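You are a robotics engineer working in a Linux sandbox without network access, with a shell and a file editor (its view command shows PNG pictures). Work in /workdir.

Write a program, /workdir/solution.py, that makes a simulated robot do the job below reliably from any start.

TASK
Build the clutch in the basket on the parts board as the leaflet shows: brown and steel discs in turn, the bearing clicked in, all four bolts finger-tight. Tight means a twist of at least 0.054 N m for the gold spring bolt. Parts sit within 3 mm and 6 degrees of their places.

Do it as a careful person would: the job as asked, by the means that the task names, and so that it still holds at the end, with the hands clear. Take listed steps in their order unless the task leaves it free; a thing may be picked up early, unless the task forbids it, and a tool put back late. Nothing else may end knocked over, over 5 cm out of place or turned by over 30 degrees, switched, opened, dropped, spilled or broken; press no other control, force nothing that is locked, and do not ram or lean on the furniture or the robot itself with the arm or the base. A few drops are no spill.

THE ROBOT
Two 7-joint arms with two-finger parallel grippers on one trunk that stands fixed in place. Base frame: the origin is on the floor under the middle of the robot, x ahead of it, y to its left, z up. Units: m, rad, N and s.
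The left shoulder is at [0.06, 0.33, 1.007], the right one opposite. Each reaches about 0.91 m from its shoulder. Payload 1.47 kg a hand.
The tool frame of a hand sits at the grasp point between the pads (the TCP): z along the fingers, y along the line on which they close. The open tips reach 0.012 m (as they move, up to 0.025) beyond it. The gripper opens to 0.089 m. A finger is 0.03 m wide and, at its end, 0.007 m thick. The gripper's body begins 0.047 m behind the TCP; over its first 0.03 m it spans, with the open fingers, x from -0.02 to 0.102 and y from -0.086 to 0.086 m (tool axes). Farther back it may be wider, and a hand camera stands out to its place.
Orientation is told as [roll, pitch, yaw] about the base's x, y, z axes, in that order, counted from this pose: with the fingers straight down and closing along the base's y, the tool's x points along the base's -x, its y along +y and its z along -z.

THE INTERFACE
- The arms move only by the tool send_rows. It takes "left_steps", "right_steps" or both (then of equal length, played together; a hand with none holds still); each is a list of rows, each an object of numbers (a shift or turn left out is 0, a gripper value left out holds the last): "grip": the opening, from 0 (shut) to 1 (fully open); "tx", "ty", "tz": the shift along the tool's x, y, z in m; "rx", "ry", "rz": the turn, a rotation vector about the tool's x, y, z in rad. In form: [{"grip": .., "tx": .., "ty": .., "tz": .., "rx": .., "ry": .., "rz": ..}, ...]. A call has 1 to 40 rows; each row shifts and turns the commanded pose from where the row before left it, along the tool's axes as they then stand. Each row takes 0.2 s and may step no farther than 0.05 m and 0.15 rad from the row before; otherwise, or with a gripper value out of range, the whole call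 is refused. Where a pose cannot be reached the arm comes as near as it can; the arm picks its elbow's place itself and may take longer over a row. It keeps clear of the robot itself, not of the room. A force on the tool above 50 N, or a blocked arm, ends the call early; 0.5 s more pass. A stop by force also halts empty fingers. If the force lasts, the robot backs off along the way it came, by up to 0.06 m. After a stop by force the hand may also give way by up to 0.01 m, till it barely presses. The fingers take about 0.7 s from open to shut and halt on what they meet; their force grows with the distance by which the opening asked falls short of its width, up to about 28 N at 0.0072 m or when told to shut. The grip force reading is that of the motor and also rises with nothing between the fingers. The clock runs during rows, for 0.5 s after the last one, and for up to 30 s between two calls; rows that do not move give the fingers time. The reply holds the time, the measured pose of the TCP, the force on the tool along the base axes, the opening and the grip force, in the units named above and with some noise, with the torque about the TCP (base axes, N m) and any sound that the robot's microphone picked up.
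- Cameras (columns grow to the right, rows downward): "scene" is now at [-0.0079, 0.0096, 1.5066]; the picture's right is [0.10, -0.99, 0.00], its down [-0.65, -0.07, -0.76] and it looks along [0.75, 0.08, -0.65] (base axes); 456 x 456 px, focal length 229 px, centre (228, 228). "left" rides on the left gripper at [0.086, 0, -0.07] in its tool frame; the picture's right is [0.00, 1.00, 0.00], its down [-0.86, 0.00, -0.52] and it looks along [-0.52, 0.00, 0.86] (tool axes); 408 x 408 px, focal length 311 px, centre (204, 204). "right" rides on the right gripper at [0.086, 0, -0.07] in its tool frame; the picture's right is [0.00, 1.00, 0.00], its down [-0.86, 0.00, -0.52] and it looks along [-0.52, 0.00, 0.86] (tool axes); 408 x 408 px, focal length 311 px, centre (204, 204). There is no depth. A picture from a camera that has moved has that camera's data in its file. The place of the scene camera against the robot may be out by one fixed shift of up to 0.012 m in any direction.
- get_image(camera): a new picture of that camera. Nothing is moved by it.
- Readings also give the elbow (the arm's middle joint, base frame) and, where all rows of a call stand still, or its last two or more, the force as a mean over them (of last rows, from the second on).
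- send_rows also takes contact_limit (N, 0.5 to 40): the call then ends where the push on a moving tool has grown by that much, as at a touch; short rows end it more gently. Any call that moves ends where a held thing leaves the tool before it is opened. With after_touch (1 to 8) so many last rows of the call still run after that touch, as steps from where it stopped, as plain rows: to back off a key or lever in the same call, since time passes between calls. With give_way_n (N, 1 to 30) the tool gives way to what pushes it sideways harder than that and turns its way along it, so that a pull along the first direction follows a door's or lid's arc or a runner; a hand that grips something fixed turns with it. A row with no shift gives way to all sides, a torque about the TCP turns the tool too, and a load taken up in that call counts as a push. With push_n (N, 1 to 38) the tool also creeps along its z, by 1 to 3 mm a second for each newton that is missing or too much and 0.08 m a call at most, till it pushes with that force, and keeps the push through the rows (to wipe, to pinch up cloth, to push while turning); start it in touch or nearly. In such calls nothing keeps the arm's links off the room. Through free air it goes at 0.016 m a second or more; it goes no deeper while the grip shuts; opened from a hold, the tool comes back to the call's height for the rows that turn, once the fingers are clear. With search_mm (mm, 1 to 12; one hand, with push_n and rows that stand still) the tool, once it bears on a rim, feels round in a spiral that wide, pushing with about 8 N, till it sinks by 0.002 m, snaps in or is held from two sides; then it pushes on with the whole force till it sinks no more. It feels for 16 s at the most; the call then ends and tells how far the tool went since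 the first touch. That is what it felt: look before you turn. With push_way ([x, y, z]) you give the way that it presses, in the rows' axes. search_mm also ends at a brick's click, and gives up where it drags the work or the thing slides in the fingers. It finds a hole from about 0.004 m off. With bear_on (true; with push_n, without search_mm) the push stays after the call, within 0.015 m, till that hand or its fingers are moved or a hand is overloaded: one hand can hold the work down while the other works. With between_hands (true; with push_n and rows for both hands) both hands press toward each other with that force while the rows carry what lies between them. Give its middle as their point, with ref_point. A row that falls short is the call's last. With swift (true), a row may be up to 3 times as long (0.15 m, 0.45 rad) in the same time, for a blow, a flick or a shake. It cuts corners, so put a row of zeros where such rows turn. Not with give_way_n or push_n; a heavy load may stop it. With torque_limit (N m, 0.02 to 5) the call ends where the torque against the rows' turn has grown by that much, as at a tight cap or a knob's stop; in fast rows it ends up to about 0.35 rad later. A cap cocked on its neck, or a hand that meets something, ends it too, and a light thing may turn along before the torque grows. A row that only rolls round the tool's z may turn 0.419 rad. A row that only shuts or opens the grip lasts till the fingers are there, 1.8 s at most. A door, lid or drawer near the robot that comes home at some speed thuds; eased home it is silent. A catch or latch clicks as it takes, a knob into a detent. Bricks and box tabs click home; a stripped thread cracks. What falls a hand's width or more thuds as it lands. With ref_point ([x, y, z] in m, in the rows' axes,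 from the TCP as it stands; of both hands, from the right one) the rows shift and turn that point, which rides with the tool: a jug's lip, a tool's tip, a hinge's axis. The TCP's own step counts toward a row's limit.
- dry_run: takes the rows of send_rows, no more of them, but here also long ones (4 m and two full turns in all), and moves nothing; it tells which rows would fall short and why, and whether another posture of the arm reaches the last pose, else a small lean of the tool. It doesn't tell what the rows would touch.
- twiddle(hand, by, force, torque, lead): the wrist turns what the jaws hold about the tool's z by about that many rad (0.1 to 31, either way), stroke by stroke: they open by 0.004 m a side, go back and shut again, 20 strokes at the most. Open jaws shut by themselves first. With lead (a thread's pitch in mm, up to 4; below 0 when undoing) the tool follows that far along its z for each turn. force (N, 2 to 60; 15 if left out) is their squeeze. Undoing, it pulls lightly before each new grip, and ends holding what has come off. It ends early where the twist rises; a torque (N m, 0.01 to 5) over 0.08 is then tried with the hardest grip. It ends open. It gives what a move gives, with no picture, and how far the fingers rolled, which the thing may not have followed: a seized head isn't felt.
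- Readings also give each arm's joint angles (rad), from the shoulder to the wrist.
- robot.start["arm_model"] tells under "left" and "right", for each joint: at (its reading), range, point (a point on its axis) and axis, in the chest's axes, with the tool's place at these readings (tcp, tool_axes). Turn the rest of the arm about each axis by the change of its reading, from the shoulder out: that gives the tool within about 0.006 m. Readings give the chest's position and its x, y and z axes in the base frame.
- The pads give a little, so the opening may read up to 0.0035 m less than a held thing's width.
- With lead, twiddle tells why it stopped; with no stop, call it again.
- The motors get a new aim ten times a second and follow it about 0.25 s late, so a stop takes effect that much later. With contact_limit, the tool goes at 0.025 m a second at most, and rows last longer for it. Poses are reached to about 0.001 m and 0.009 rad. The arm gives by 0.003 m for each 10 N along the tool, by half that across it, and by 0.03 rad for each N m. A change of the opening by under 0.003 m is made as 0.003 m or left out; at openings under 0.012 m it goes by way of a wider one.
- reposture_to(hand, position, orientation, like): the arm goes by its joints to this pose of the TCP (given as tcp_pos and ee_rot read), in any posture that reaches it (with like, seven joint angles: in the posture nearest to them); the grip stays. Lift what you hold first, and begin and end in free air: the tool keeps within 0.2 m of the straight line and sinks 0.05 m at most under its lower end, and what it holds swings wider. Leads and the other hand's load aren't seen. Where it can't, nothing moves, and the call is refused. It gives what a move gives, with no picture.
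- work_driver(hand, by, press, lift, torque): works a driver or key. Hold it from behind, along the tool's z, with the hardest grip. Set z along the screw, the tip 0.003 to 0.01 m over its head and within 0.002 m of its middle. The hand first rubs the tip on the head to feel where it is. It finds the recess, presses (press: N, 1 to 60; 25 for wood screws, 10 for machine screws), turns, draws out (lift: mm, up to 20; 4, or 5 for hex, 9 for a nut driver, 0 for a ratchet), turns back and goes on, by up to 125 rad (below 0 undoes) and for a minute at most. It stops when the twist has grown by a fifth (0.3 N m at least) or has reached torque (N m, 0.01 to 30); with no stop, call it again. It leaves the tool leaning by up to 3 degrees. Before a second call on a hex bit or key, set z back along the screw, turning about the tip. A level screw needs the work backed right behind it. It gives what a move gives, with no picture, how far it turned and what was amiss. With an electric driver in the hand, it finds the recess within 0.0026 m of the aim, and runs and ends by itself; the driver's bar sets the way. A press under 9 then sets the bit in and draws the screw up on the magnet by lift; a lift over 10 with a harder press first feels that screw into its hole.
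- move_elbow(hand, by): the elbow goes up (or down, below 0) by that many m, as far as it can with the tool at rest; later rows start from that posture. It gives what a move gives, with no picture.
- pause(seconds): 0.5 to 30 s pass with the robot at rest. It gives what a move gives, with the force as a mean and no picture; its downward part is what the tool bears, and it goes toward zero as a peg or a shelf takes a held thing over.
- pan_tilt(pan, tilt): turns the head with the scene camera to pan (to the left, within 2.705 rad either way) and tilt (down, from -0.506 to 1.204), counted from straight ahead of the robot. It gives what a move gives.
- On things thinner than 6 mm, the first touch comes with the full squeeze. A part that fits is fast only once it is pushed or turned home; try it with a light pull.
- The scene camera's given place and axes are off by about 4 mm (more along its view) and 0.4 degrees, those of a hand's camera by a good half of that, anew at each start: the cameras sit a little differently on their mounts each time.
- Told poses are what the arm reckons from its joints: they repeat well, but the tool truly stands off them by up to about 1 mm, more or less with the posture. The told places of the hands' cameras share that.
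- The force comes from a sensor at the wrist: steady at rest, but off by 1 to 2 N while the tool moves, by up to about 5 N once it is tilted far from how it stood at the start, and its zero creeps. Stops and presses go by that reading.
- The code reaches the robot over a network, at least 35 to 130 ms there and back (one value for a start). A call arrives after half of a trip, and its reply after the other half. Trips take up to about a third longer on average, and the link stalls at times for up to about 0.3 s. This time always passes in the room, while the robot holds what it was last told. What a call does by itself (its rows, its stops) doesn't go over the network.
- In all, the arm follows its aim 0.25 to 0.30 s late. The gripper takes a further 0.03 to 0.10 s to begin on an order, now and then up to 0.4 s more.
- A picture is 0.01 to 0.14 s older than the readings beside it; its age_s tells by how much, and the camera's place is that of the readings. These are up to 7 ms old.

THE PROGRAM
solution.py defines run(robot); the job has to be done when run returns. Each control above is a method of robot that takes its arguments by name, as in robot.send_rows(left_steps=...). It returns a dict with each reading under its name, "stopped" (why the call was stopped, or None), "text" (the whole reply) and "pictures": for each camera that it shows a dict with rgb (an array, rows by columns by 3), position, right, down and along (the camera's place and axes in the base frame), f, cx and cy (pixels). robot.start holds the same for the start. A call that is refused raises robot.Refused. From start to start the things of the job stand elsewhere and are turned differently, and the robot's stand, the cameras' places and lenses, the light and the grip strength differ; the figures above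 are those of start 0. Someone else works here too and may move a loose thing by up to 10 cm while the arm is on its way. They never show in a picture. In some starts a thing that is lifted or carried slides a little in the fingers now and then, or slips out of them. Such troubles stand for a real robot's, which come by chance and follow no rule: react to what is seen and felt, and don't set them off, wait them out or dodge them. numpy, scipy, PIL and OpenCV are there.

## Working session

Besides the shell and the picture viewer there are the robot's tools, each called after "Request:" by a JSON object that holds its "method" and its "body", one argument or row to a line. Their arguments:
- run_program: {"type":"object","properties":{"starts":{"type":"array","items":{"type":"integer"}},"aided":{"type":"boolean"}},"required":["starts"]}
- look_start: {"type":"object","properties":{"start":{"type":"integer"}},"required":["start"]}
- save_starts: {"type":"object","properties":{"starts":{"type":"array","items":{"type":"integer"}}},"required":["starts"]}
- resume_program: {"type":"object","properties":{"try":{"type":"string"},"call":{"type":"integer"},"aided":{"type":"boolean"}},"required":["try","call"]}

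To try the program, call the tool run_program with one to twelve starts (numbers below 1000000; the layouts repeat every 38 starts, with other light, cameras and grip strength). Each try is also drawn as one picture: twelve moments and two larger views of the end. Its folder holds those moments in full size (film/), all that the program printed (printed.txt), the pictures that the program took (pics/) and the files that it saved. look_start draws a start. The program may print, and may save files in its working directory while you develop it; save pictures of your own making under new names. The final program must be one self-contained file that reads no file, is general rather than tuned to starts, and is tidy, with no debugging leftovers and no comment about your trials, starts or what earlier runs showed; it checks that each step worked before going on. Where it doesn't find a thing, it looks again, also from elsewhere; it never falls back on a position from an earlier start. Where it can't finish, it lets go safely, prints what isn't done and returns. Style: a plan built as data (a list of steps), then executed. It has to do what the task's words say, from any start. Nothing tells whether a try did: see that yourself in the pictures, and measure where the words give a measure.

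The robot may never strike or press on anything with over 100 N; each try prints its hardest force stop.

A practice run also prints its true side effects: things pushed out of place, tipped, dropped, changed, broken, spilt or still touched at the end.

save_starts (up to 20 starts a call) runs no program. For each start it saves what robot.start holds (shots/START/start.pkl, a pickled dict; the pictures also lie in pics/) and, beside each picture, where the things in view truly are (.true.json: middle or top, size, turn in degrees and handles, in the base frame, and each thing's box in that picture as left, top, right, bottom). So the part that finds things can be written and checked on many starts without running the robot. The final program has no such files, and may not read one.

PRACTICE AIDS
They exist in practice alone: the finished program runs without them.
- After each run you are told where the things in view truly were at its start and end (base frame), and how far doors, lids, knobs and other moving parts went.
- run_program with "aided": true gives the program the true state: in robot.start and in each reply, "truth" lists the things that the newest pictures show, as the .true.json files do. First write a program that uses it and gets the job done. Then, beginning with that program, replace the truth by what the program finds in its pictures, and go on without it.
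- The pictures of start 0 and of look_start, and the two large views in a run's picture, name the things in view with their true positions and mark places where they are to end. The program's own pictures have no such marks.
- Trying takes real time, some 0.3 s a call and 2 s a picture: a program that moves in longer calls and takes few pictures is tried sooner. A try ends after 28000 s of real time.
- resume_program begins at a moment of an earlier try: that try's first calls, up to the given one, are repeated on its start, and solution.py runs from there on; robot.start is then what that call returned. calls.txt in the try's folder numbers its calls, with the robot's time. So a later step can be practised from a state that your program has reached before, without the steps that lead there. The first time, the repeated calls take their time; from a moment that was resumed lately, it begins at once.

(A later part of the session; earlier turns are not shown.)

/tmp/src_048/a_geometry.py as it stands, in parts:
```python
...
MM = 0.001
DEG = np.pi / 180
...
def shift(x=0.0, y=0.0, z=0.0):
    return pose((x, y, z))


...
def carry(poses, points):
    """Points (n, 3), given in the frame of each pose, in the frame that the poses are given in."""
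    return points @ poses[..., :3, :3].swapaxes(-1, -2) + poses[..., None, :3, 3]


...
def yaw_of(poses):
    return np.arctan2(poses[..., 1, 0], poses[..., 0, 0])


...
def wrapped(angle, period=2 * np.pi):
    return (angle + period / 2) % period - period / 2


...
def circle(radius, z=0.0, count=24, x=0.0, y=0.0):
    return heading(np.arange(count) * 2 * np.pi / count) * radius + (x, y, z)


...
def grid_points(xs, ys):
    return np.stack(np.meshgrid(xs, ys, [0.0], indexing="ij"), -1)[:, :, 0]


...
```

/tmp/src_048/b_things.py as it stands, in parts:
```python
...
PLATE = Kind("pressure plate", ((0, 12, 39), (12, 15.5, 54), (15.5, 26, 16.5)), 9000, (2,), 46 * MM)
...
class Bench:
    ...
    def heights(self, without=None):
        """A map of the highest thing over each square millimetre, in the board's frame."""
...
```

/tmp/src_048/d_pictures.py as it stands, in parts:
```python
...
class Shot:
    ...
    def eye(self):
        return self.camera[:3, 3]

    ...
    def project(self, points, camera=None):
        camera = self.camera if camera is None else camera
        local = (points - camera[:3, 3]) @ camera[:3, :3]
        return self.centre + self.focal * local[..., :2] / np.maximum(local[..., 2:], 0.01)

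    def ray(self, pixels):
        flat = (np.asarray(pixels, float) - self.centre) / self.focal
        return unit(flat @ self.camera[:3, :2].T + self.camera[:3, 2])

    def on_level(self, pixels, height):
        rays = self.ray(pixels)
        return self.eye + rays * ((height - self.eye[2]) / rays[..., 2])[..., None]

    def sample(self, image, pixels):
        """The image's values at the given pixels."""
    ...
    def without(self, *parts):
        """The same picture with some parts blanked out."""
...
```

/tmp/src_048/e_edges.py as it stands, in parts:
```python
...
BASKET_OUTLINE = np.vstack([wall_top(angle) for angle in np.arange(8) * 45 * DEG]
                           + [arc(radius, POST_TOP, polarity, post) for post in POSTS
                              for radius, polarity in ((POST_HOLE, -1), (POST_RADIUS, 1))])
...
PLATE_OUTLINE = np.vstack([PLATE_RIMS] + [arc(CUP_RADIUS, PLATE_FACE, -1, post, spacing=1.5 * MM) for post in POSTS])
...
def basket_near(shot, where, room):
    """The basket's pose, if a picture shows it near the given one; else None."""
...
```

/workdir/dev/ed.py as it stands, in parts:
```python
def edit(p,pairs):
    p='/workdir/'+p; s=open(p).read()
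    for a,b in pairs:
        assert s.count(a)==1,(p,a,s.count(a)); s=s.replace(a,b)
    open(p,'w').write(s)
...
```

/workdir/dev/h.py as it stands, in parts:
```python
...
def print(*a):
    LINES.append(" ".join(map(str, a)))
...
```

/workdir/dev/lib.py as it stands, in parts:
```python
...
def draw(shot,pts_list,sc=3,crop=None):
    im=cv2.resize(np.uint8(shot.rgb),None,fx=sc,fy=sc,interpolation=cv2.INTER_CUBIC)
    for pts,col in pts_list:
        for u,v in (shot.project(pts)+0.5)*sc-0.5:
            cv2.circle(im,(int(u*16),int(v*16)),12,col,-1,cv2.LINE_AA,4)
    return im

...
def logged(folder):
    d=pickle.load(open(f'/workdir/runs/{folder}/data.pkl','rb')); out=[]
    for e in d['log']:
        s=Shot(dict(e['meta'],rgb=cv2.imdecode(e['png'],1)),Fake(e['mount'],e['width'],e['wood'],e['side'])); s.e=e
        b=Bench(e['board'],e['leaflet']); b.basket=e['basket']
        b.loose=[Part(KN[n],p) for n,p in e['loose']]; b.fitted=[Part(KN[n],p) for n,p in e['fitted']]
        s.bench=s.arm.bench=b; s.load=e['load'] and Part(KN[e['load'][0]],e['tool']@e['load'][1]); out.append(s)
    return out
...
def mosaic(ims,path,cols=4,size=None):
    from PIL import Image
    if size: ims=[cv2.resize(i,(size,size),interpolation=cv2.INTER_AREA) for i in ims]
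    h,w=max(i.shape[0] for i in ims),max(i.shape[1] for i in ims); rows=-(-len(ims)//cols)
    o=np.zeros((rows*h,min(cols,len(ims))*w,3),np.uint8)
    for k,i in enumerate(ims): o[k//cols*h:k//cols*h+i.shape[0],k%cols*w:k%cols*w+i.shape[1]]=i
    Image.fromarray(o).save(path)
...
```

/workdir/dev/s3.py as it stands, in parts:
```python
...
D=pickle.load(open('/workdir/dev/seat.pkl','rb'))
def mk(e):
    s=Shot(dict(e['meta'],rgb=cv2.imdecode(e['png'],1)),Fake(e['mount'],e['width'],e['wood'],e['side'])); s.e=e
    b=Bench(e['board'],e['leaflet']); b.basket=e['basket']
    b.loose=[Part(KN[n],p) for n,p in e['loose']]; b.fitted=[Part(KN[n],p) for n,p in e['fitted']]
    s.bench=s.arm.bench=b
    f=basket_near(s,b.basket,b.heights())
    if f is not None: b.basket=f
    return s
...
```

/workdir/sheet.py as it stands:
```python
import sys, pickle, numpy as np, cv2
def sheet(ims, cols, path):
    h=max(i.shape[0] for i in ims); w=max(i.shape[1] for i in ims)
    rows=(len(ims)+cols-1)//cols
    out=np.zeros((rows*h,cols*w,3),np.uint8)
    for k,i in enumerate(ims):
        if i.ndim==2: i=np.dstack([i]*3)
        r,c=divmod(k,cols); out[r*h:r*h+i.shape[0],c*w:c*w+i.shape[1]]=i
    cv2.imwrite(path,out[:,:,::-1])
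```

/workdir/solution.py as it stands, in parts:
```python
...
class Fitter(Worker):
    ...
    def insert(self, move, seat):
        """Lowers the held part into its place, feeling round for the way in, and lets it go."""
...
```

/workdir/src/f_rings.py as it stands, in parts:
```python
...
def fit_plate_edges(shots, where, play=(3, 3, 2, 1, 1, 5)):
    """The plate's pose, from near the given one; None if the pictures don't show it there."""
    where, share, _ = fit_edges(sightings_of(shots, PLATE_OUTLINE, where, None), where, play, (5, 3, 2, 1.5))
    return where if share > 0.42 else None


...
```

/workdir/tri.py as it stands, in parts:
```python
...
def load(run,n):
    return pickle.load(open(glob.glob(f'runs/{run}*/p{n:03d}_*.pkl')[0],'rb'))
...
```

```bash
cd /workdir && cat runs/050_start2007/log.txt | cut -c1-300; grep -h "isn't in its seat" -B3 -A3 runs/048_start2005/log.txt runs/041_start1958/log.txt | cut -c1-200;  grep -h "doesn't go in" -B1 -A3 runs/048_start2001/log.txt runs/041_start1959/log.txt | cut -c1-260; grep -h "shut on nothing" -B2 -A3 runs/048_start2001/log.txt | cut -c1-200
```

```text
   move bearing tilt 56: left lean 45 w26 tools 12/45 -> 0
9 bearing  c528 t859  --9.5 g25.6 T-1.5 T-0.7 g25.6 T50.0 T47.0 g0.0 T54.6 | [-0.2  1.1 -0. ] t0 y64
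   ! 539 send_rows  heard: snap
10 clicking the bearing in  c540 t876  g0.0 T54.6 | [-0.2  1.2  0.2] t0 y64
10 clicking the bearing in  c541 t885  g0.0 T53.6 | [1.2 0.6 0.1] t0 y168
11 spring 1  c598 t988  -3.5 g17.3 T31.6 g0.0 T55.8 | [0.7 0.6 0. ] t0 y153
12 spring 2  c654 t1076  T1.7 g17.3 T26.3 g0.0 T55.7 | [0.7 0.6 0.1] t0 y-25
spring 3: the spring isn't in its seat
13 spring 3  c743 t1197  -14.8 g18.0 T35.2 g0.0 T64.1 -51.3 g18.0 T52.4 -24.6 g0.0 T55.5 | [ 0.7  0.7 -0.3] t0 y-98
14 spring 4  c817 t1296  -13.7 g17.6 T25.1 g0.0 T55.7 | [1.  1.5 0.3] t0 y-158
15 bolt 1  c859 t1352  -13.5 g11.2 T49.7 g0.0 T71.4 | [0.5 0.6 0.1] t0 y2
--
   ! 507 send_rows  heard: snap
10 clicking the bearing in  c508 t834  g0.0 T54.0 | 
11 spring 1  c554 t907  -15.4 g17.6 T26.0 g0.0 T55.0 | [2.  0.6 0. ] t0 y1
spring 2: the spring isn't in its seat
12 spring 2  c648 t1050  --0.5 g18.0 T35.0 g0.0 T66.4 T54.9 g18.0 T39.8 T28.2 g0.0 T54.9 | [ 0.2 -0.1  0. ] t0 y75
13 spring 3  c692 t1117  -14.5 g17.6 T24.3 g0.0 T55.1 | [ 0.9 -0.   0. ] t0 y129
14 spring 4  c734 t1173  -14.0 g17.2 -24.2 g0.0 T55.0 | [ 0.1 -0.2  0. ] t0 y134
   found pressure plate [105, -198, -1] t0 after 5 shots (from #51) err 0.4 true t0
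pressure plate: the pressure plate doesn't go in
   found pressure plate [112, -159, -1] t0 after 5 shots (from #58) err 0.6 true t0
8 pressure plate  c581 t894  -17.6 g33.3 T58.2 T58.2 T58.2 T58.4 T58.2 T58.1 T58.1 T58.1 T58.0 T58.0 T58.3 T58.2 T58.1 T58.1 T58.1 T58.1 T58.0 T58.0 T58.3 T58 | [0.4 0.9 0.2] t0 y-180
9 bearing  c634 t971  T-13.2 g25.9 T49.0 T49.7 T46.4 g0.0 T54.0 | 
--
   found pressure plate [60, -180, -1] t0 after 5 shots (from #45) err 0.6 true t0
pressure plate: the pressure plate doesn't go in
   found pressure plate [62, -191, -1] t0 after 5 shots (from #52) err 0.9 true t0
8 pressure plate  c563 t876  -16.1 g33.3 T57.5 T57.3 T56.3 T56.2 T57.4 T57.2 T57.3 T56.2 T56.2 T56.3 T57.3 T57.3 T56.8 T56.7 T57.5 T57.5 T57.4 T57.3 T57.5 T57 | [ 1.1  0.  -0.6] t0 y89
bearing: the bearing is no longer where it was
16 tightening bolt 1  c932 t1547  T63.4 T57.4 | [-0.7  0.2  0.3] t0 y-112
17 bolt 2  c988 t1634  -13.7 g11.5 T56.2 T50.4 g0.0 T71.7 | [ 0.4 -0.1  0.9] t0 y-110
   ! 1001 twiddle the grip shut on nothing 
   ! 1007 twiddle the twist at the wrist rose to the torque asked for 
18 tightening bolt 2  c1012 t1828  T63.1 T57.4 g10.4 T57.4 | [-0.9  0.   0.5] t0 y-110
19 bolt 3  c1065 t1899  -2.6 g11.2 T50.7 g0.0 T71.4 | [-0.2 -0.1  0.5] t0 y-62
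```

```bash
cd /workdir && cat > dev/s11.py <<'EOF'
from lib import *
ims=[]
for f in sorted(glob.glob('/workdir/runs/04[18]*/data.pkl')):
    folder=f.split('/')[-2]
    S=[s for s in logged(folder) if s.e['step']=='pressure plate']
    for i,s in enumerate(S):
        if s.e['tag'].startswith('insert') and s.load:
            T=[t for t in s.e['truth'] if 'plate' in t['name']]
            if not T: continue
            T=T[0]; b=basket_near(s.without(s.load),s.bench.basket,s.bench.heights())
            TB=[t for t in s.e['truth'] if 'basket' in t['name']]
            print(folder,s.e['side'],'plate err',np.round((s.load.middle-T['centre'])/MM,1),round(wrapped(yaw_of(s.load.pose)-T['yaw']*DEG,90*DEG)/DEG,1),T['tilt'],
              'basket', None if b is None else np.round((b[:3,3]-s.bench.basket[:3,3])/MM,1), None if b is None else round(yaw_of(b)/DEG,1), TB and (np.round((b[:3,3]-TB[0]['centre'])/MM,1)[:2],TB[0]['yaw']))
            if folder in('048_start2001','041_start1959'):
                p=S[i-1]; pl=[x for x in p.bench.loose if x.kind is PLATE][0]; w=fit_plate_edges([p],pl.pose)
                ims.append(draw(p,[(carry(w,PLATE_OUTLINE[:,:3]),(0,255,255))],sc=2)); ims.append(draw(s,[(carry(b,BASKET_OUTLINE[:,:3]),(0,255,255))],sc=2))
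mosaic(ims,'/workdir/v/a.png',4,440)
EOF
cd dev; python3 s11.py | sed 's/array//'
```

```text
041_start1939 left plate err [ 0.9 -1.4  0.6] -0.3 0 basket [-0.1  0.1 -0. ] -0.1 (([ 0.3, -0.9]), -90.0)
041_start1941 right plate err [-0.2  0.4  0.4] 0.0 0 basket [ 0.4  1.  -0.5] -0.1 (([-0.2,  0.3]), -90.0)
041_start1942 right plate err [ 1.6 -0.3  0.5] 0.3 0 basket [-0.3  0.3 -0.3] -0.2 (([0.3, 0.5]), -90.0)
041_start1942 right plate err [-0.   0.2  0.5] -0.2 1 basket [ 0.2 -0.2 -0.1] -0.2 (([0.2, 0.4]), -90.0)
041_start1942 right plate err [ 0.6 -0.1  1.2] -0.1 0 basket [ 0.   0.  -0.1] -0.2 []
041_start1943 right plate err [-1.4 -0.5  0.2] 0.3 0 basket [-1.1 -0.  -0. ] 0.3 (([-0.5, -0.2]), -90.0)
041_start1946 right plate err [ 0.3 -0.  -0.5] -0.2 0 basket [-0.  -0.7  0.2] -0.1 (([-0.1,  0.3]), -90.0)
041_start1952 right plate err [ 0.5 -0.3 -0.1] -0.6 1 basket [-0.3 -0.3 -0.3] -0.2 (([0.4, 0.1]), -90.0)
041_start1953 right plate err [-0.1  0.9  0.7] -0.2 1 basket [-0.4  1.2  0.1] -0.2 (([-0.7,  1.4]), -90.0)
041_start1956 left plate err [-0.3 -0.5 -0.3] -0.3 0 basket [ 0.1 -0.2 -0.1] 0.0 []
041_start1957 right plate err [ 1.1 -0.3  0.1] -0.7 0 basket [ 0.6 -0.3 -0.2] -0.2 (([ 0.4, -0.1]), -90.0)
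041_start1958 right plate err [0.5 0.4 0.7] -0.0 1 basket [0.6 0.1 0.1] -0.0 []
041_start1959 right plate err [-0.9  0.2  2.6] -1.7 0 basket [-1.2 -0.4  0. ] -0.2 (([-0.3,  0.3]), -90.0)
041_start1959 right plate err [-0.5  0.2  0.3] 0.6 0 basket [ 0.2 -0.1 -0.1] -0.2 (([-0.1,  0.2]), -90.0)
048_start1980 right plate err [-0.7 -0.5  0.8] -0.6 1 basket [ 0.  -0.8  0.1] -0.3 (([-0. , -0.2]), -90.0)
048_start1985 right plate err [0.4 0.2 1.2] 0.1 0 basket [ 0.5  0.8 -0. ] -0.1 (([-0.1, -0.1]), -90.0)
048_start1998 right plate err [-0.9  0.   1.1] -0.3 1 basket [0.1 0.2 0.3] -0.1 (([-0.2,  0.6]), -90.0)
048_start1999 right plate err [ 0.1 -0.3  0.8] 0.7 1 basket [ 1.6 -0.8  0.1] 0.1 []
048_start2001 right plate err [-0.9 -0.5  2.7] 5.3 0 basket [-0.1 -0.4 -0.3] 0.3 []
048_start2001 right plate err [-0.1 -0.5  0.8] -0.1 0 basket [ 0.   0.2 -0.1] 0.3 []
048_start2002 right plate err [0.6 0.3 1.1] 0.3 1 basket [-0.1 -0.1 -0. ] -0.0 []
048_start2005 left plate err [ 0.2 -0.6  1.4] -0.1 0 basket [ 0.2 -0.2 -0.5] -0.2 (([-0.3, -0.9]), -90.0)
048_start2006 right plate err [ 0.6 -0.2  1.4] -0.2 0 basket [1.2 0.2 0.3] -0.2 (([ 0.9, -0. ]), -90.0)
048_start2007 right plate err [-0.6 -0.3  0.7] 0.4 1 basket [ 0.  -0.2  0.3] 0.0 (([-0.1,  0.1]), -90.0)
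048_start2009 left plate err [ 0.5 -0.3  0.5] -0.2 1 basket [ 0.  -0.1 -0.2] 0.1 (([ 0.3, -0.1]), -90.0)
048_start2011 right plate err [-0.9  0.6 -0.5] 0.1 0 basket [-0.7  0.3  0.1] -0.3 (([-0.3,  0.7]), -90.0)
048_start2013 right plate err [-0.3  1.1  0.8] -0.3 1 basket [0.8 1.2 0. ] 0.1 (([-0.2,  1.5]), -90.0)
```

View /workdir/v/a.png

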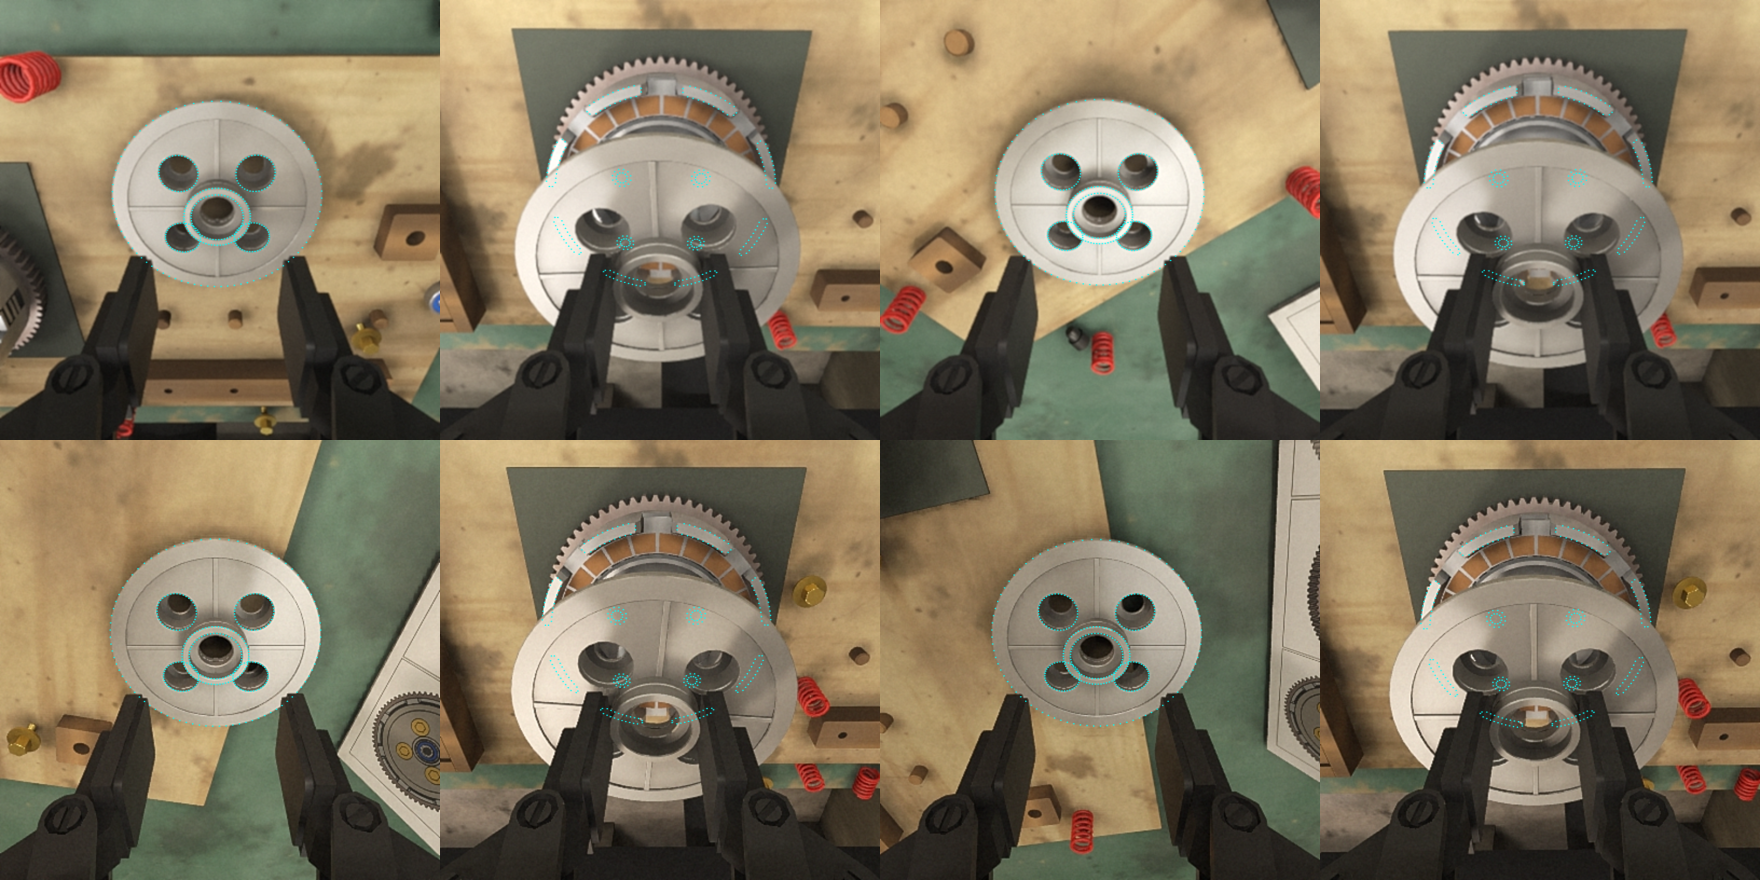

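```bash
cd /workdir && cat > dev/s12.py <<'EOF'
from s3 import *
ims=[]
for i in [i for i,d in enumerate(D) if d['kind']=='steel disc' and d['folder'].startswith('041')][:30:5]:
    d=D[i]; s=mk(d['e']); b=s.bench; seated=b.basket@shift(z=d['seat'])
    out=[]
    for r,z in ((46.2,d['seat']/MM+1.6),(45,d['seat']/MM+1.6),(44,34.5),(45,34.5)):
        px=s.project(carry(b.basket,circle(r*MM,z*MM,720))); v=s.sample(s.layers[...,0],px); F=np.fft.rfft(v-v.mean()); k=14+np.abs(F[14:60]).argmax(); out.append((r,int(k),round(float(-np.angle(F[k])/k/DEG),1)))
    print(d['folder'],d['top'],out)
    g=grid_points(np.arange(-65,65,0.25)*MM,np.arange(-65,65,0.25)*MM); g[...,2]=d['seat']+1.6*MM
    ims.append(np.uint8(s.sample(s.rgb,s.project(carry(b.basket,g.reshape(-1,3))).reshape(520,520,2))))
mosaic(ims[:3],'/workdir/v/a.png',3)
EOF
cd dev; python3 s12.py| sed 's/np.float..//g'; python3 - <<'EOF'
import json,glob
f=sorted(glob.glob('/workdir/shots/0/**/*.true.json',recursive=True))[0]
d=json.load(open(f)); T=d['things'] if isinstance(d,dict) else d
print([k for k in d] if isinstance(d,dict) else '')
print([t for t in T if 'steel' in t['name']][0])
EOF
```

```text
041_start1939 ('steel', [0.6, -0.8, 24.8], 180, (155.2)) [(46.2, 34, 3.7), (45, 35, 2.1), (44, 37, -3.1), (45, 30, 0.2)]
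041_start1941 ('steel', [1.3, 0.4, 32.4], 0, (-14.0)) [(46.2, 36, 4.6), (45, 36, 4.5), (44, 36, 4.5), (45, 36, 4.7)]
041_start1943 ('steel', [-0.1, 0.6, 28.6], 0, (120.8)) [(46.2, 38, -0.7), (45, 36, -1.1), (44, 36, 4.3), (45, 34, -0.2)]
041_start1952 ('steel', [-0.4, 0.7, 24.2], 0, (121.9)) [(46.2, 35, -0.3), (45, 35, 1.1), (44, 36, 4.0), (45, 36, -4.9)]
041_start1953 ('steel', [1.0, -1.0, 33.5], 0, (-12.8)) [(46.2, 36, -4.7), (45, 36, -4.7), (44, 36, -5.0), (45, 36, -4.7)]
041_start1957 ('steel', [1.6, 1.0, 28.6], 0, (165.9)) [(46.2, 36, 4.1), (45, 36, 4.1), (44, 38, 3.5), (45, 35, -0.7)]
['time_s', 'things']
{'name': 'steel clutch disc', 'centre': [0.701, 0.348, 0.805], 'size': [0.108, 0.108, 0.002], 'yaw': -90.0, 'tilt': 90, 'foot_top_z': [0.744, 0.867], 'box': [229, 288, 297, 332]}
```

View /workdir/v/a.png

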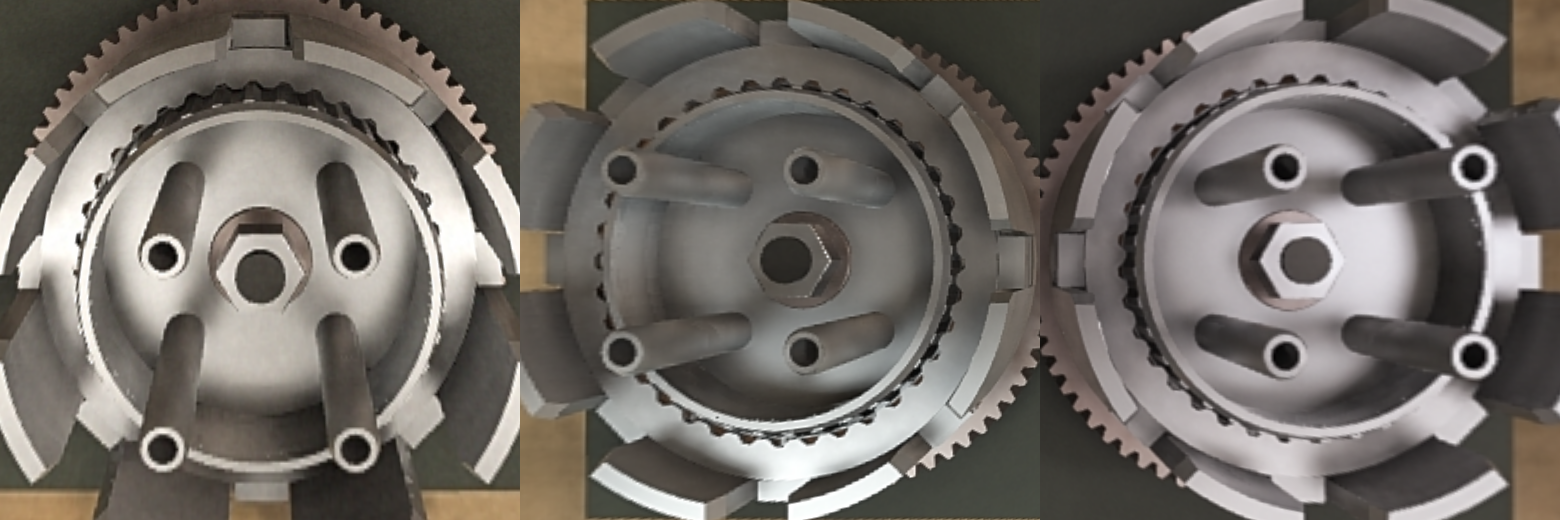

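```bash
cd /workdir && ./build.sh && wc -l solution.py && python -m py_compile solution.py && grep -n -i -E "debug|truth|aided|start [0-9]|trial|try [0-9]|pickle|open\(|imwrite|np\.save|harness|LAST" solution.py | head -40; ls runs | tail -5; cat build.sh
```

```text
2407 solution.py
242:        """Notes that the last part fitted isn't in its seat after all."""
246:    def is_last_fitted(self, kind, seat):
261:    def is_open(self, point, kind):
564:        """Moves through free air to the last pose of a path."""
720:    for last, this in zip(path, path[1:]):
722:        if (norm(change[:3, 3]) > step or norm(rotation_vector(change)) > turn) and last is not kept[-1]:
723:            kept.append(last)
1260:               if fit > 0.1 and bench.is_open(point, kind)]
2061:        """Makes sure by touch, and by colour where that tells, that the last part fitted is in its seat."""
2077:        if bench.is_last_fitted(step.kind, step.seat):
2116:        if not self.bench.is_last_fitted(BOLT, step.seat):
2192:        """Takes a disc, after a last look at it."""
2394:        except (Setback, ValueError, IndexError) as setback:  # the last two come of a view or plan with nothing in it
048_start2009
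048_start2011
048_start2013
049_start2007
050_start2007
#!/bin/bash
# build.sh [extra files]: concatenates src/*.py (+ extras) into solution.py
cd /workdir; cat src/[a-z]_*.py "$@" > solution.py; python -c "import ast;ast.parse(open('/workdir/solution.py').read())"
```

```bash
cd /workdir && cat > /tmp/unused.py <<'EOF'
import ast,sys,collections
src=open('solution.py').read()
t=ast.parse(src)
names=collections.Counter()
for n in ast.walk(t):
    if isinstance(n,ast.Name) and isinstance(n.ctx,ast.Load): names[n.id]+=1
    if isinstance(n,ast.Attribute): names[n.attr]+=1
for n in ast.walk(t):
    if isinstance(n,(ast.FunctionDef,ast.ClassDef)):
        if names[n.name]==0 and not n.name.startswith('__'): print('unused def',n.name,n.lineno)
for n in t.body:
    if isinstance(n,ast.Assign):
        for tg in n.targets:
            for x in ast.walk(tg):
                if isinstance(x,ast.Name) and names[x.id]==0: print('unused global',x.id,n.lineno)
    if isinstance(n,(ast.Import,ast.ImportFrom)):
        for a in n.names:
            nm=(a.asname or a.name).split('.')[0]
            if names[nm]==0: print('unused import',nm)
# unused locals / args
for f in ast.walk(t):
    if isinstance(f,ast.FunctionDef):
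        loads={x.id for x in ast.walk(f) if isinstance(x,ast.Name) and isinstance(x.ctx,ast.Load)}
        for x in ast.walk(f):
            if isinstance(x,ast.Name) and isinstance(x.ctx,ast.Store) and x.id not in loads and x.id!='_': print('unused local',f.name,x.id,x.lineno)
        for a in f.args.args:
            if a.arg not in loads and a.arg not in('self',) and not a.arg.startswith('_'): print('unused arg',f.name,a.arg,f.lineno)
# undefined names
import builtins
defined=set(dir(builtins))
for n in ast.walk(t):
    if isinstance(n,(ast.FunctionDef,ast.ClassDef)): defined.add(n.name)
    if isinstance(n,ast.Name) and isinstance(n.ctx,ast.Store): defined.add(n.id)
    if isinstance(n,ast.arg): defined.add(n.arg)
    if isinstance(n,(ast.Import,ast.ImportFrom)):
        for a in n.names: defined.add((a.asname or a.name).split('.')[0])
    if isinstance(n,ast.ExceptHandler) and n.name: defined.add(n.name)
for n in ast.walk(t):
    if isinstance(n,ast.Name) and isinstance(n.ctx,ast.Load) and n.id not in defined: print('undefined',n.id,n.lineno)
print(max(len(l) for l in src.splitlines()))
EOF
./build.sh; python /tmp/unused.py
```

```text
unused def run 2401
unused def on_level 769
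141
```

```bash
cd /workdir && grep -n "on_level" -r src dev | head; sed -n 755,790p solution.py; sed -n 1,30p solution.py; sed -n 2320,2407p solution.py
```

```text
src/d_pictures.py:44:    def on_level(self, pixels, height):
dev/q4.py:7:        print(f[-4:],i,s.e['side'][0],loc(s.on_level(np.array([204,204.]),0.784)),loc(T[0]['centre']) if T else None,loc(P[0].middle)) if i in(16,17,18,19,21,23) else None
    def hues(self):
        """How much redder and how much bluer than the board each pixel is, and how bright."""
        red, green, blue = np.moveaxis(cv2.GaussianBlur(self.rgb, None, 0.6) + 4, -1, 0)
        return np.log(red / green) - self.arm.wood[0], np.log(blue / green) - self.arm.wood[1], green

    def project(self, points, camera=None):
        camera = self.camera if camera is None else camera
        local = (points - camera[:3, 3]) @ camera[:3, :3]
        return self.centre + self.focal * local[..., :2] / np.maximum(local[..., 2:], 0.01)

    def ray(self, pixels):
        flat = (np.asarray(pixels, float) - self.centre) / self.focal
        return unit(flat @ self.camera[:3, :2].T + self.camera[:3, 2])

    def on_level(self, pixels, height):
        rays = self.ray(pixels)
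        return self.eye + rays * ((height - self.eye[2]) / rays[..., 2])[..., None]

    def sample(self, image, pixels):
        """The image's values at the given pixels."""
        if not pixels.size:
            return np.zeros(pixels.shape[:-1] + image.shape[2:])
        count = pixels.size // 2
        rows = np.resize(np.float32(pixels), (count // 1024 + 1, 1024, 2))
        values = cv2.remap(np.float32(image), rows, None, cv2.INTER_LINEAR, borderMode=cv2.BORDER_REPLICATE)
        return values.reshape(-1, *image.shape[2:])[:count].reshape(pixels.shape[:-1] + image.shape[2:])

    def shows(self, pixels):
        return self.sample(self.free, pixels) > 0.99

    def hide(self, corners, margin=2):
        hull = cv2.convexHull(np.int32(np.clip(self.project(corners), -3000, 3000)))
        cv2.fillConvexPoly(self.free, hull, 0)
        cv2.polylines(self.free, [hull], True, 0, 2 * margin)

    def without(self, *parts):
"""Builds the clutch of the leaflet in the basket on the parts board.

The job is a list of steps (PLAN, at the end of the file). Each step finds its part with the
cameras, fits it, and checks the result before the next one begins.

Poses are 4 x 4 matrices in the robot's base frame. Lengths are in m and angles in rad.
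"""
import contextlib
import copy
import functools
import itertools
from dataclasses import dataclass, field, replace

import cv2
import numpy as np
from scipy.spatial.transform import Rotation

MM = 0.001
DEG = np.pi / 180
X, Y, Z = np.eye(3)


class Setback(Exception):
    """A try at a step went wrong in a way that another try may mend."""


class Refusal(Setback):
    """The robot would not do what it was asked."""


    def set_aside(self, arm):
        """Puts the held part down on a free spot of the board, the same way up."""
        bench, kind, room = self.bench, arm.load.kind, self.bench.heights()
        axes = pose(axes=(arm.aim @ arm.load.pose)[:3, :3])
        places = np.array([room.resting(kind, pose(spot) @ spin(Z, yaw) @ axes)
                           for spot in bench.free_spots(kind, room) for yaw in np.arange(8) * 45 * DEG])
        if not len(places):
            raise Setback(f"there is no room for the {kind.name} on the board")
        tools = places @ inverse(arm.load.pose)
        tools = moved(tools, np.maximum(0, MM - room.finger_gap(tools, arm.width + 7 * MM, 0))[:, None] * Z)
        _, tool, _ = self.easiest(lambda arm: arm.best_of(tools, 0, checked=False), [arm])
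        self.put_down(arm, tool @ arm.load.pose, tool @ arm.load.pose)

    def make_safe(self):
        """Lifts the working hand clear and puts down what it holds."""
        arm = self.active
        if arm:
            arm.aim = arm.tool
            with contextlib.suppress(Setback):
                arm.rise(24 * MM, 0.01)
                arm.rise(20 * MM)
            with contextlib.suppress(Setback):
                if arm.load and arm.load.kind in SMALL_PARTS:
                    self.set_aside(arm)

    def stand_clear(self):
        """Lowers what a hand still holds onto what is under it, lets go, and takes both hands away."""
        for arm in self.both:
            with contextlib.suppress(Setback):
                if arm.load:
                    arm.feel(moved(arm.aim, -0.25 * Z))
                    arm.let_go(arm.width + (-10 if arm.width > RING_GRIP - 5 * MM else 10) * MM)
                    arm.rise(35 * MM, 0.01)
                arm.park()


# --------------------------------------------------------------------------- the plan

@dataclass(frozen=True)
class Step:
    name: str
    skill: object  # a method of Fitter
    kind: Kind = None
    seat: tuple = (0, 0, 0)  # of the part's lower end, in the basket's frame


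def disc_step(layer):
    seat = 0, 0, STACK_FLOOR + layer // 2 * (BROWN.length + STEEL.length) + layer % 2 * BROWN.length
    kind = STEEL if layer % 2 else BROWN
    return Step(f"{kind.name} {layer // 2 + 1}", Fitter.fit_disc, kind, seat)


PLAN = [
    Step("finding the parts", Fitter.get_bearings),
    *[disc_step(layer) for layer in range(7)],
    Step("pressure plate", Fitter.fit_part, PLATE, (0, 0, PLATE_SEAT)),
    Step("bearing", Fitter.fit_part, BEARING, (0, 0, 45 * MM)),
    Step("clicking the bearing in", Fitter.click_bearing, BEARING, (0, 0, 43.8 * MM)),
    *[Step(f"spring {n}", Fitter.fit_part, SPRING, (x, y, 26 * MM)) for n, (x, y, _) in enumerate(POSTS, 1)],
    *[step for n, (x, y, _) in enumerate(POSTS, 1)
      for step in (Step(f"bolt {n}", Fitter.fit_part, BOLT, (x, y, LOOSE_BOLT)),
                   Step(f"tightening bolt {n}", Fitter.tighten_bolt, BOLT, (x, y, TIGHT_BOLT)))],
    Step("lifter pin", Fitter.fit_part, PIN, (0, 0, 44 * MM)),
]
TRIES, SAME_SETBACKS = 9, 4


def attempt(fitter, step):
    """Tries a step until it has worked; False if it won't."""
    setbacks = []
    while len(setbacks) < TRIES and not (setbacks and setbacks.count(setbacks[-1]) >= SAME_SETBACKS):
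        try:
            step.skill(fitter, step)
            return True
        except (Setback, ValueError, IndexError) as setback:  # the last two come of a view or plan with nothing in it
            setbacks.append(str(setback))
            print(f"{step.name}: {setback}")
            fitter.make_safe()
    return False


def run(robot):
    fitter = Fitter(robot)
    for number, step in enumerate(PLAN):
        if not attempt(fitter, step):
            print("Not done:", ", ".join(step.name for step in PLAN[number:]))
            break
    fitter.stand_clear()
```

```bash
cd /workdir && python - <<'EOF'
import sys; sys.path.insert(0,'dev')
from ed import edit
edit('src/d_pictures.py',[('''    def on_level(self, pixels, height):
        rays = self.ray(pixels)
        return self.eye + rays * ((height - self.eye[2]) / rays[..., 2])[..., None]

''','')])
EOF
./build.sh; python /tmp/unused.py; grep -n "\.ray(" solution.py | head -3; md5sum solution.py; cp -r src /tmp/src_051
```

```text
unused def run 2397
141
1093:    across = [np.eye(3) - np.outer(ray, ray) for ray in (shot.ray(pixel) for shot, pixel in zip(shots, pixels))]
1237:        sight = shot.eye + shot.ray(centres[label]) * np.arange(0.05, 0.6, 0.002)[:, None]
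1320:            (distance, slant, turn), ray = shapes[choices[row, column]], shot.ray((2 * column, 2 * row))
07708591f8ef49f9af9d6c4e8a824464  solution.py
```

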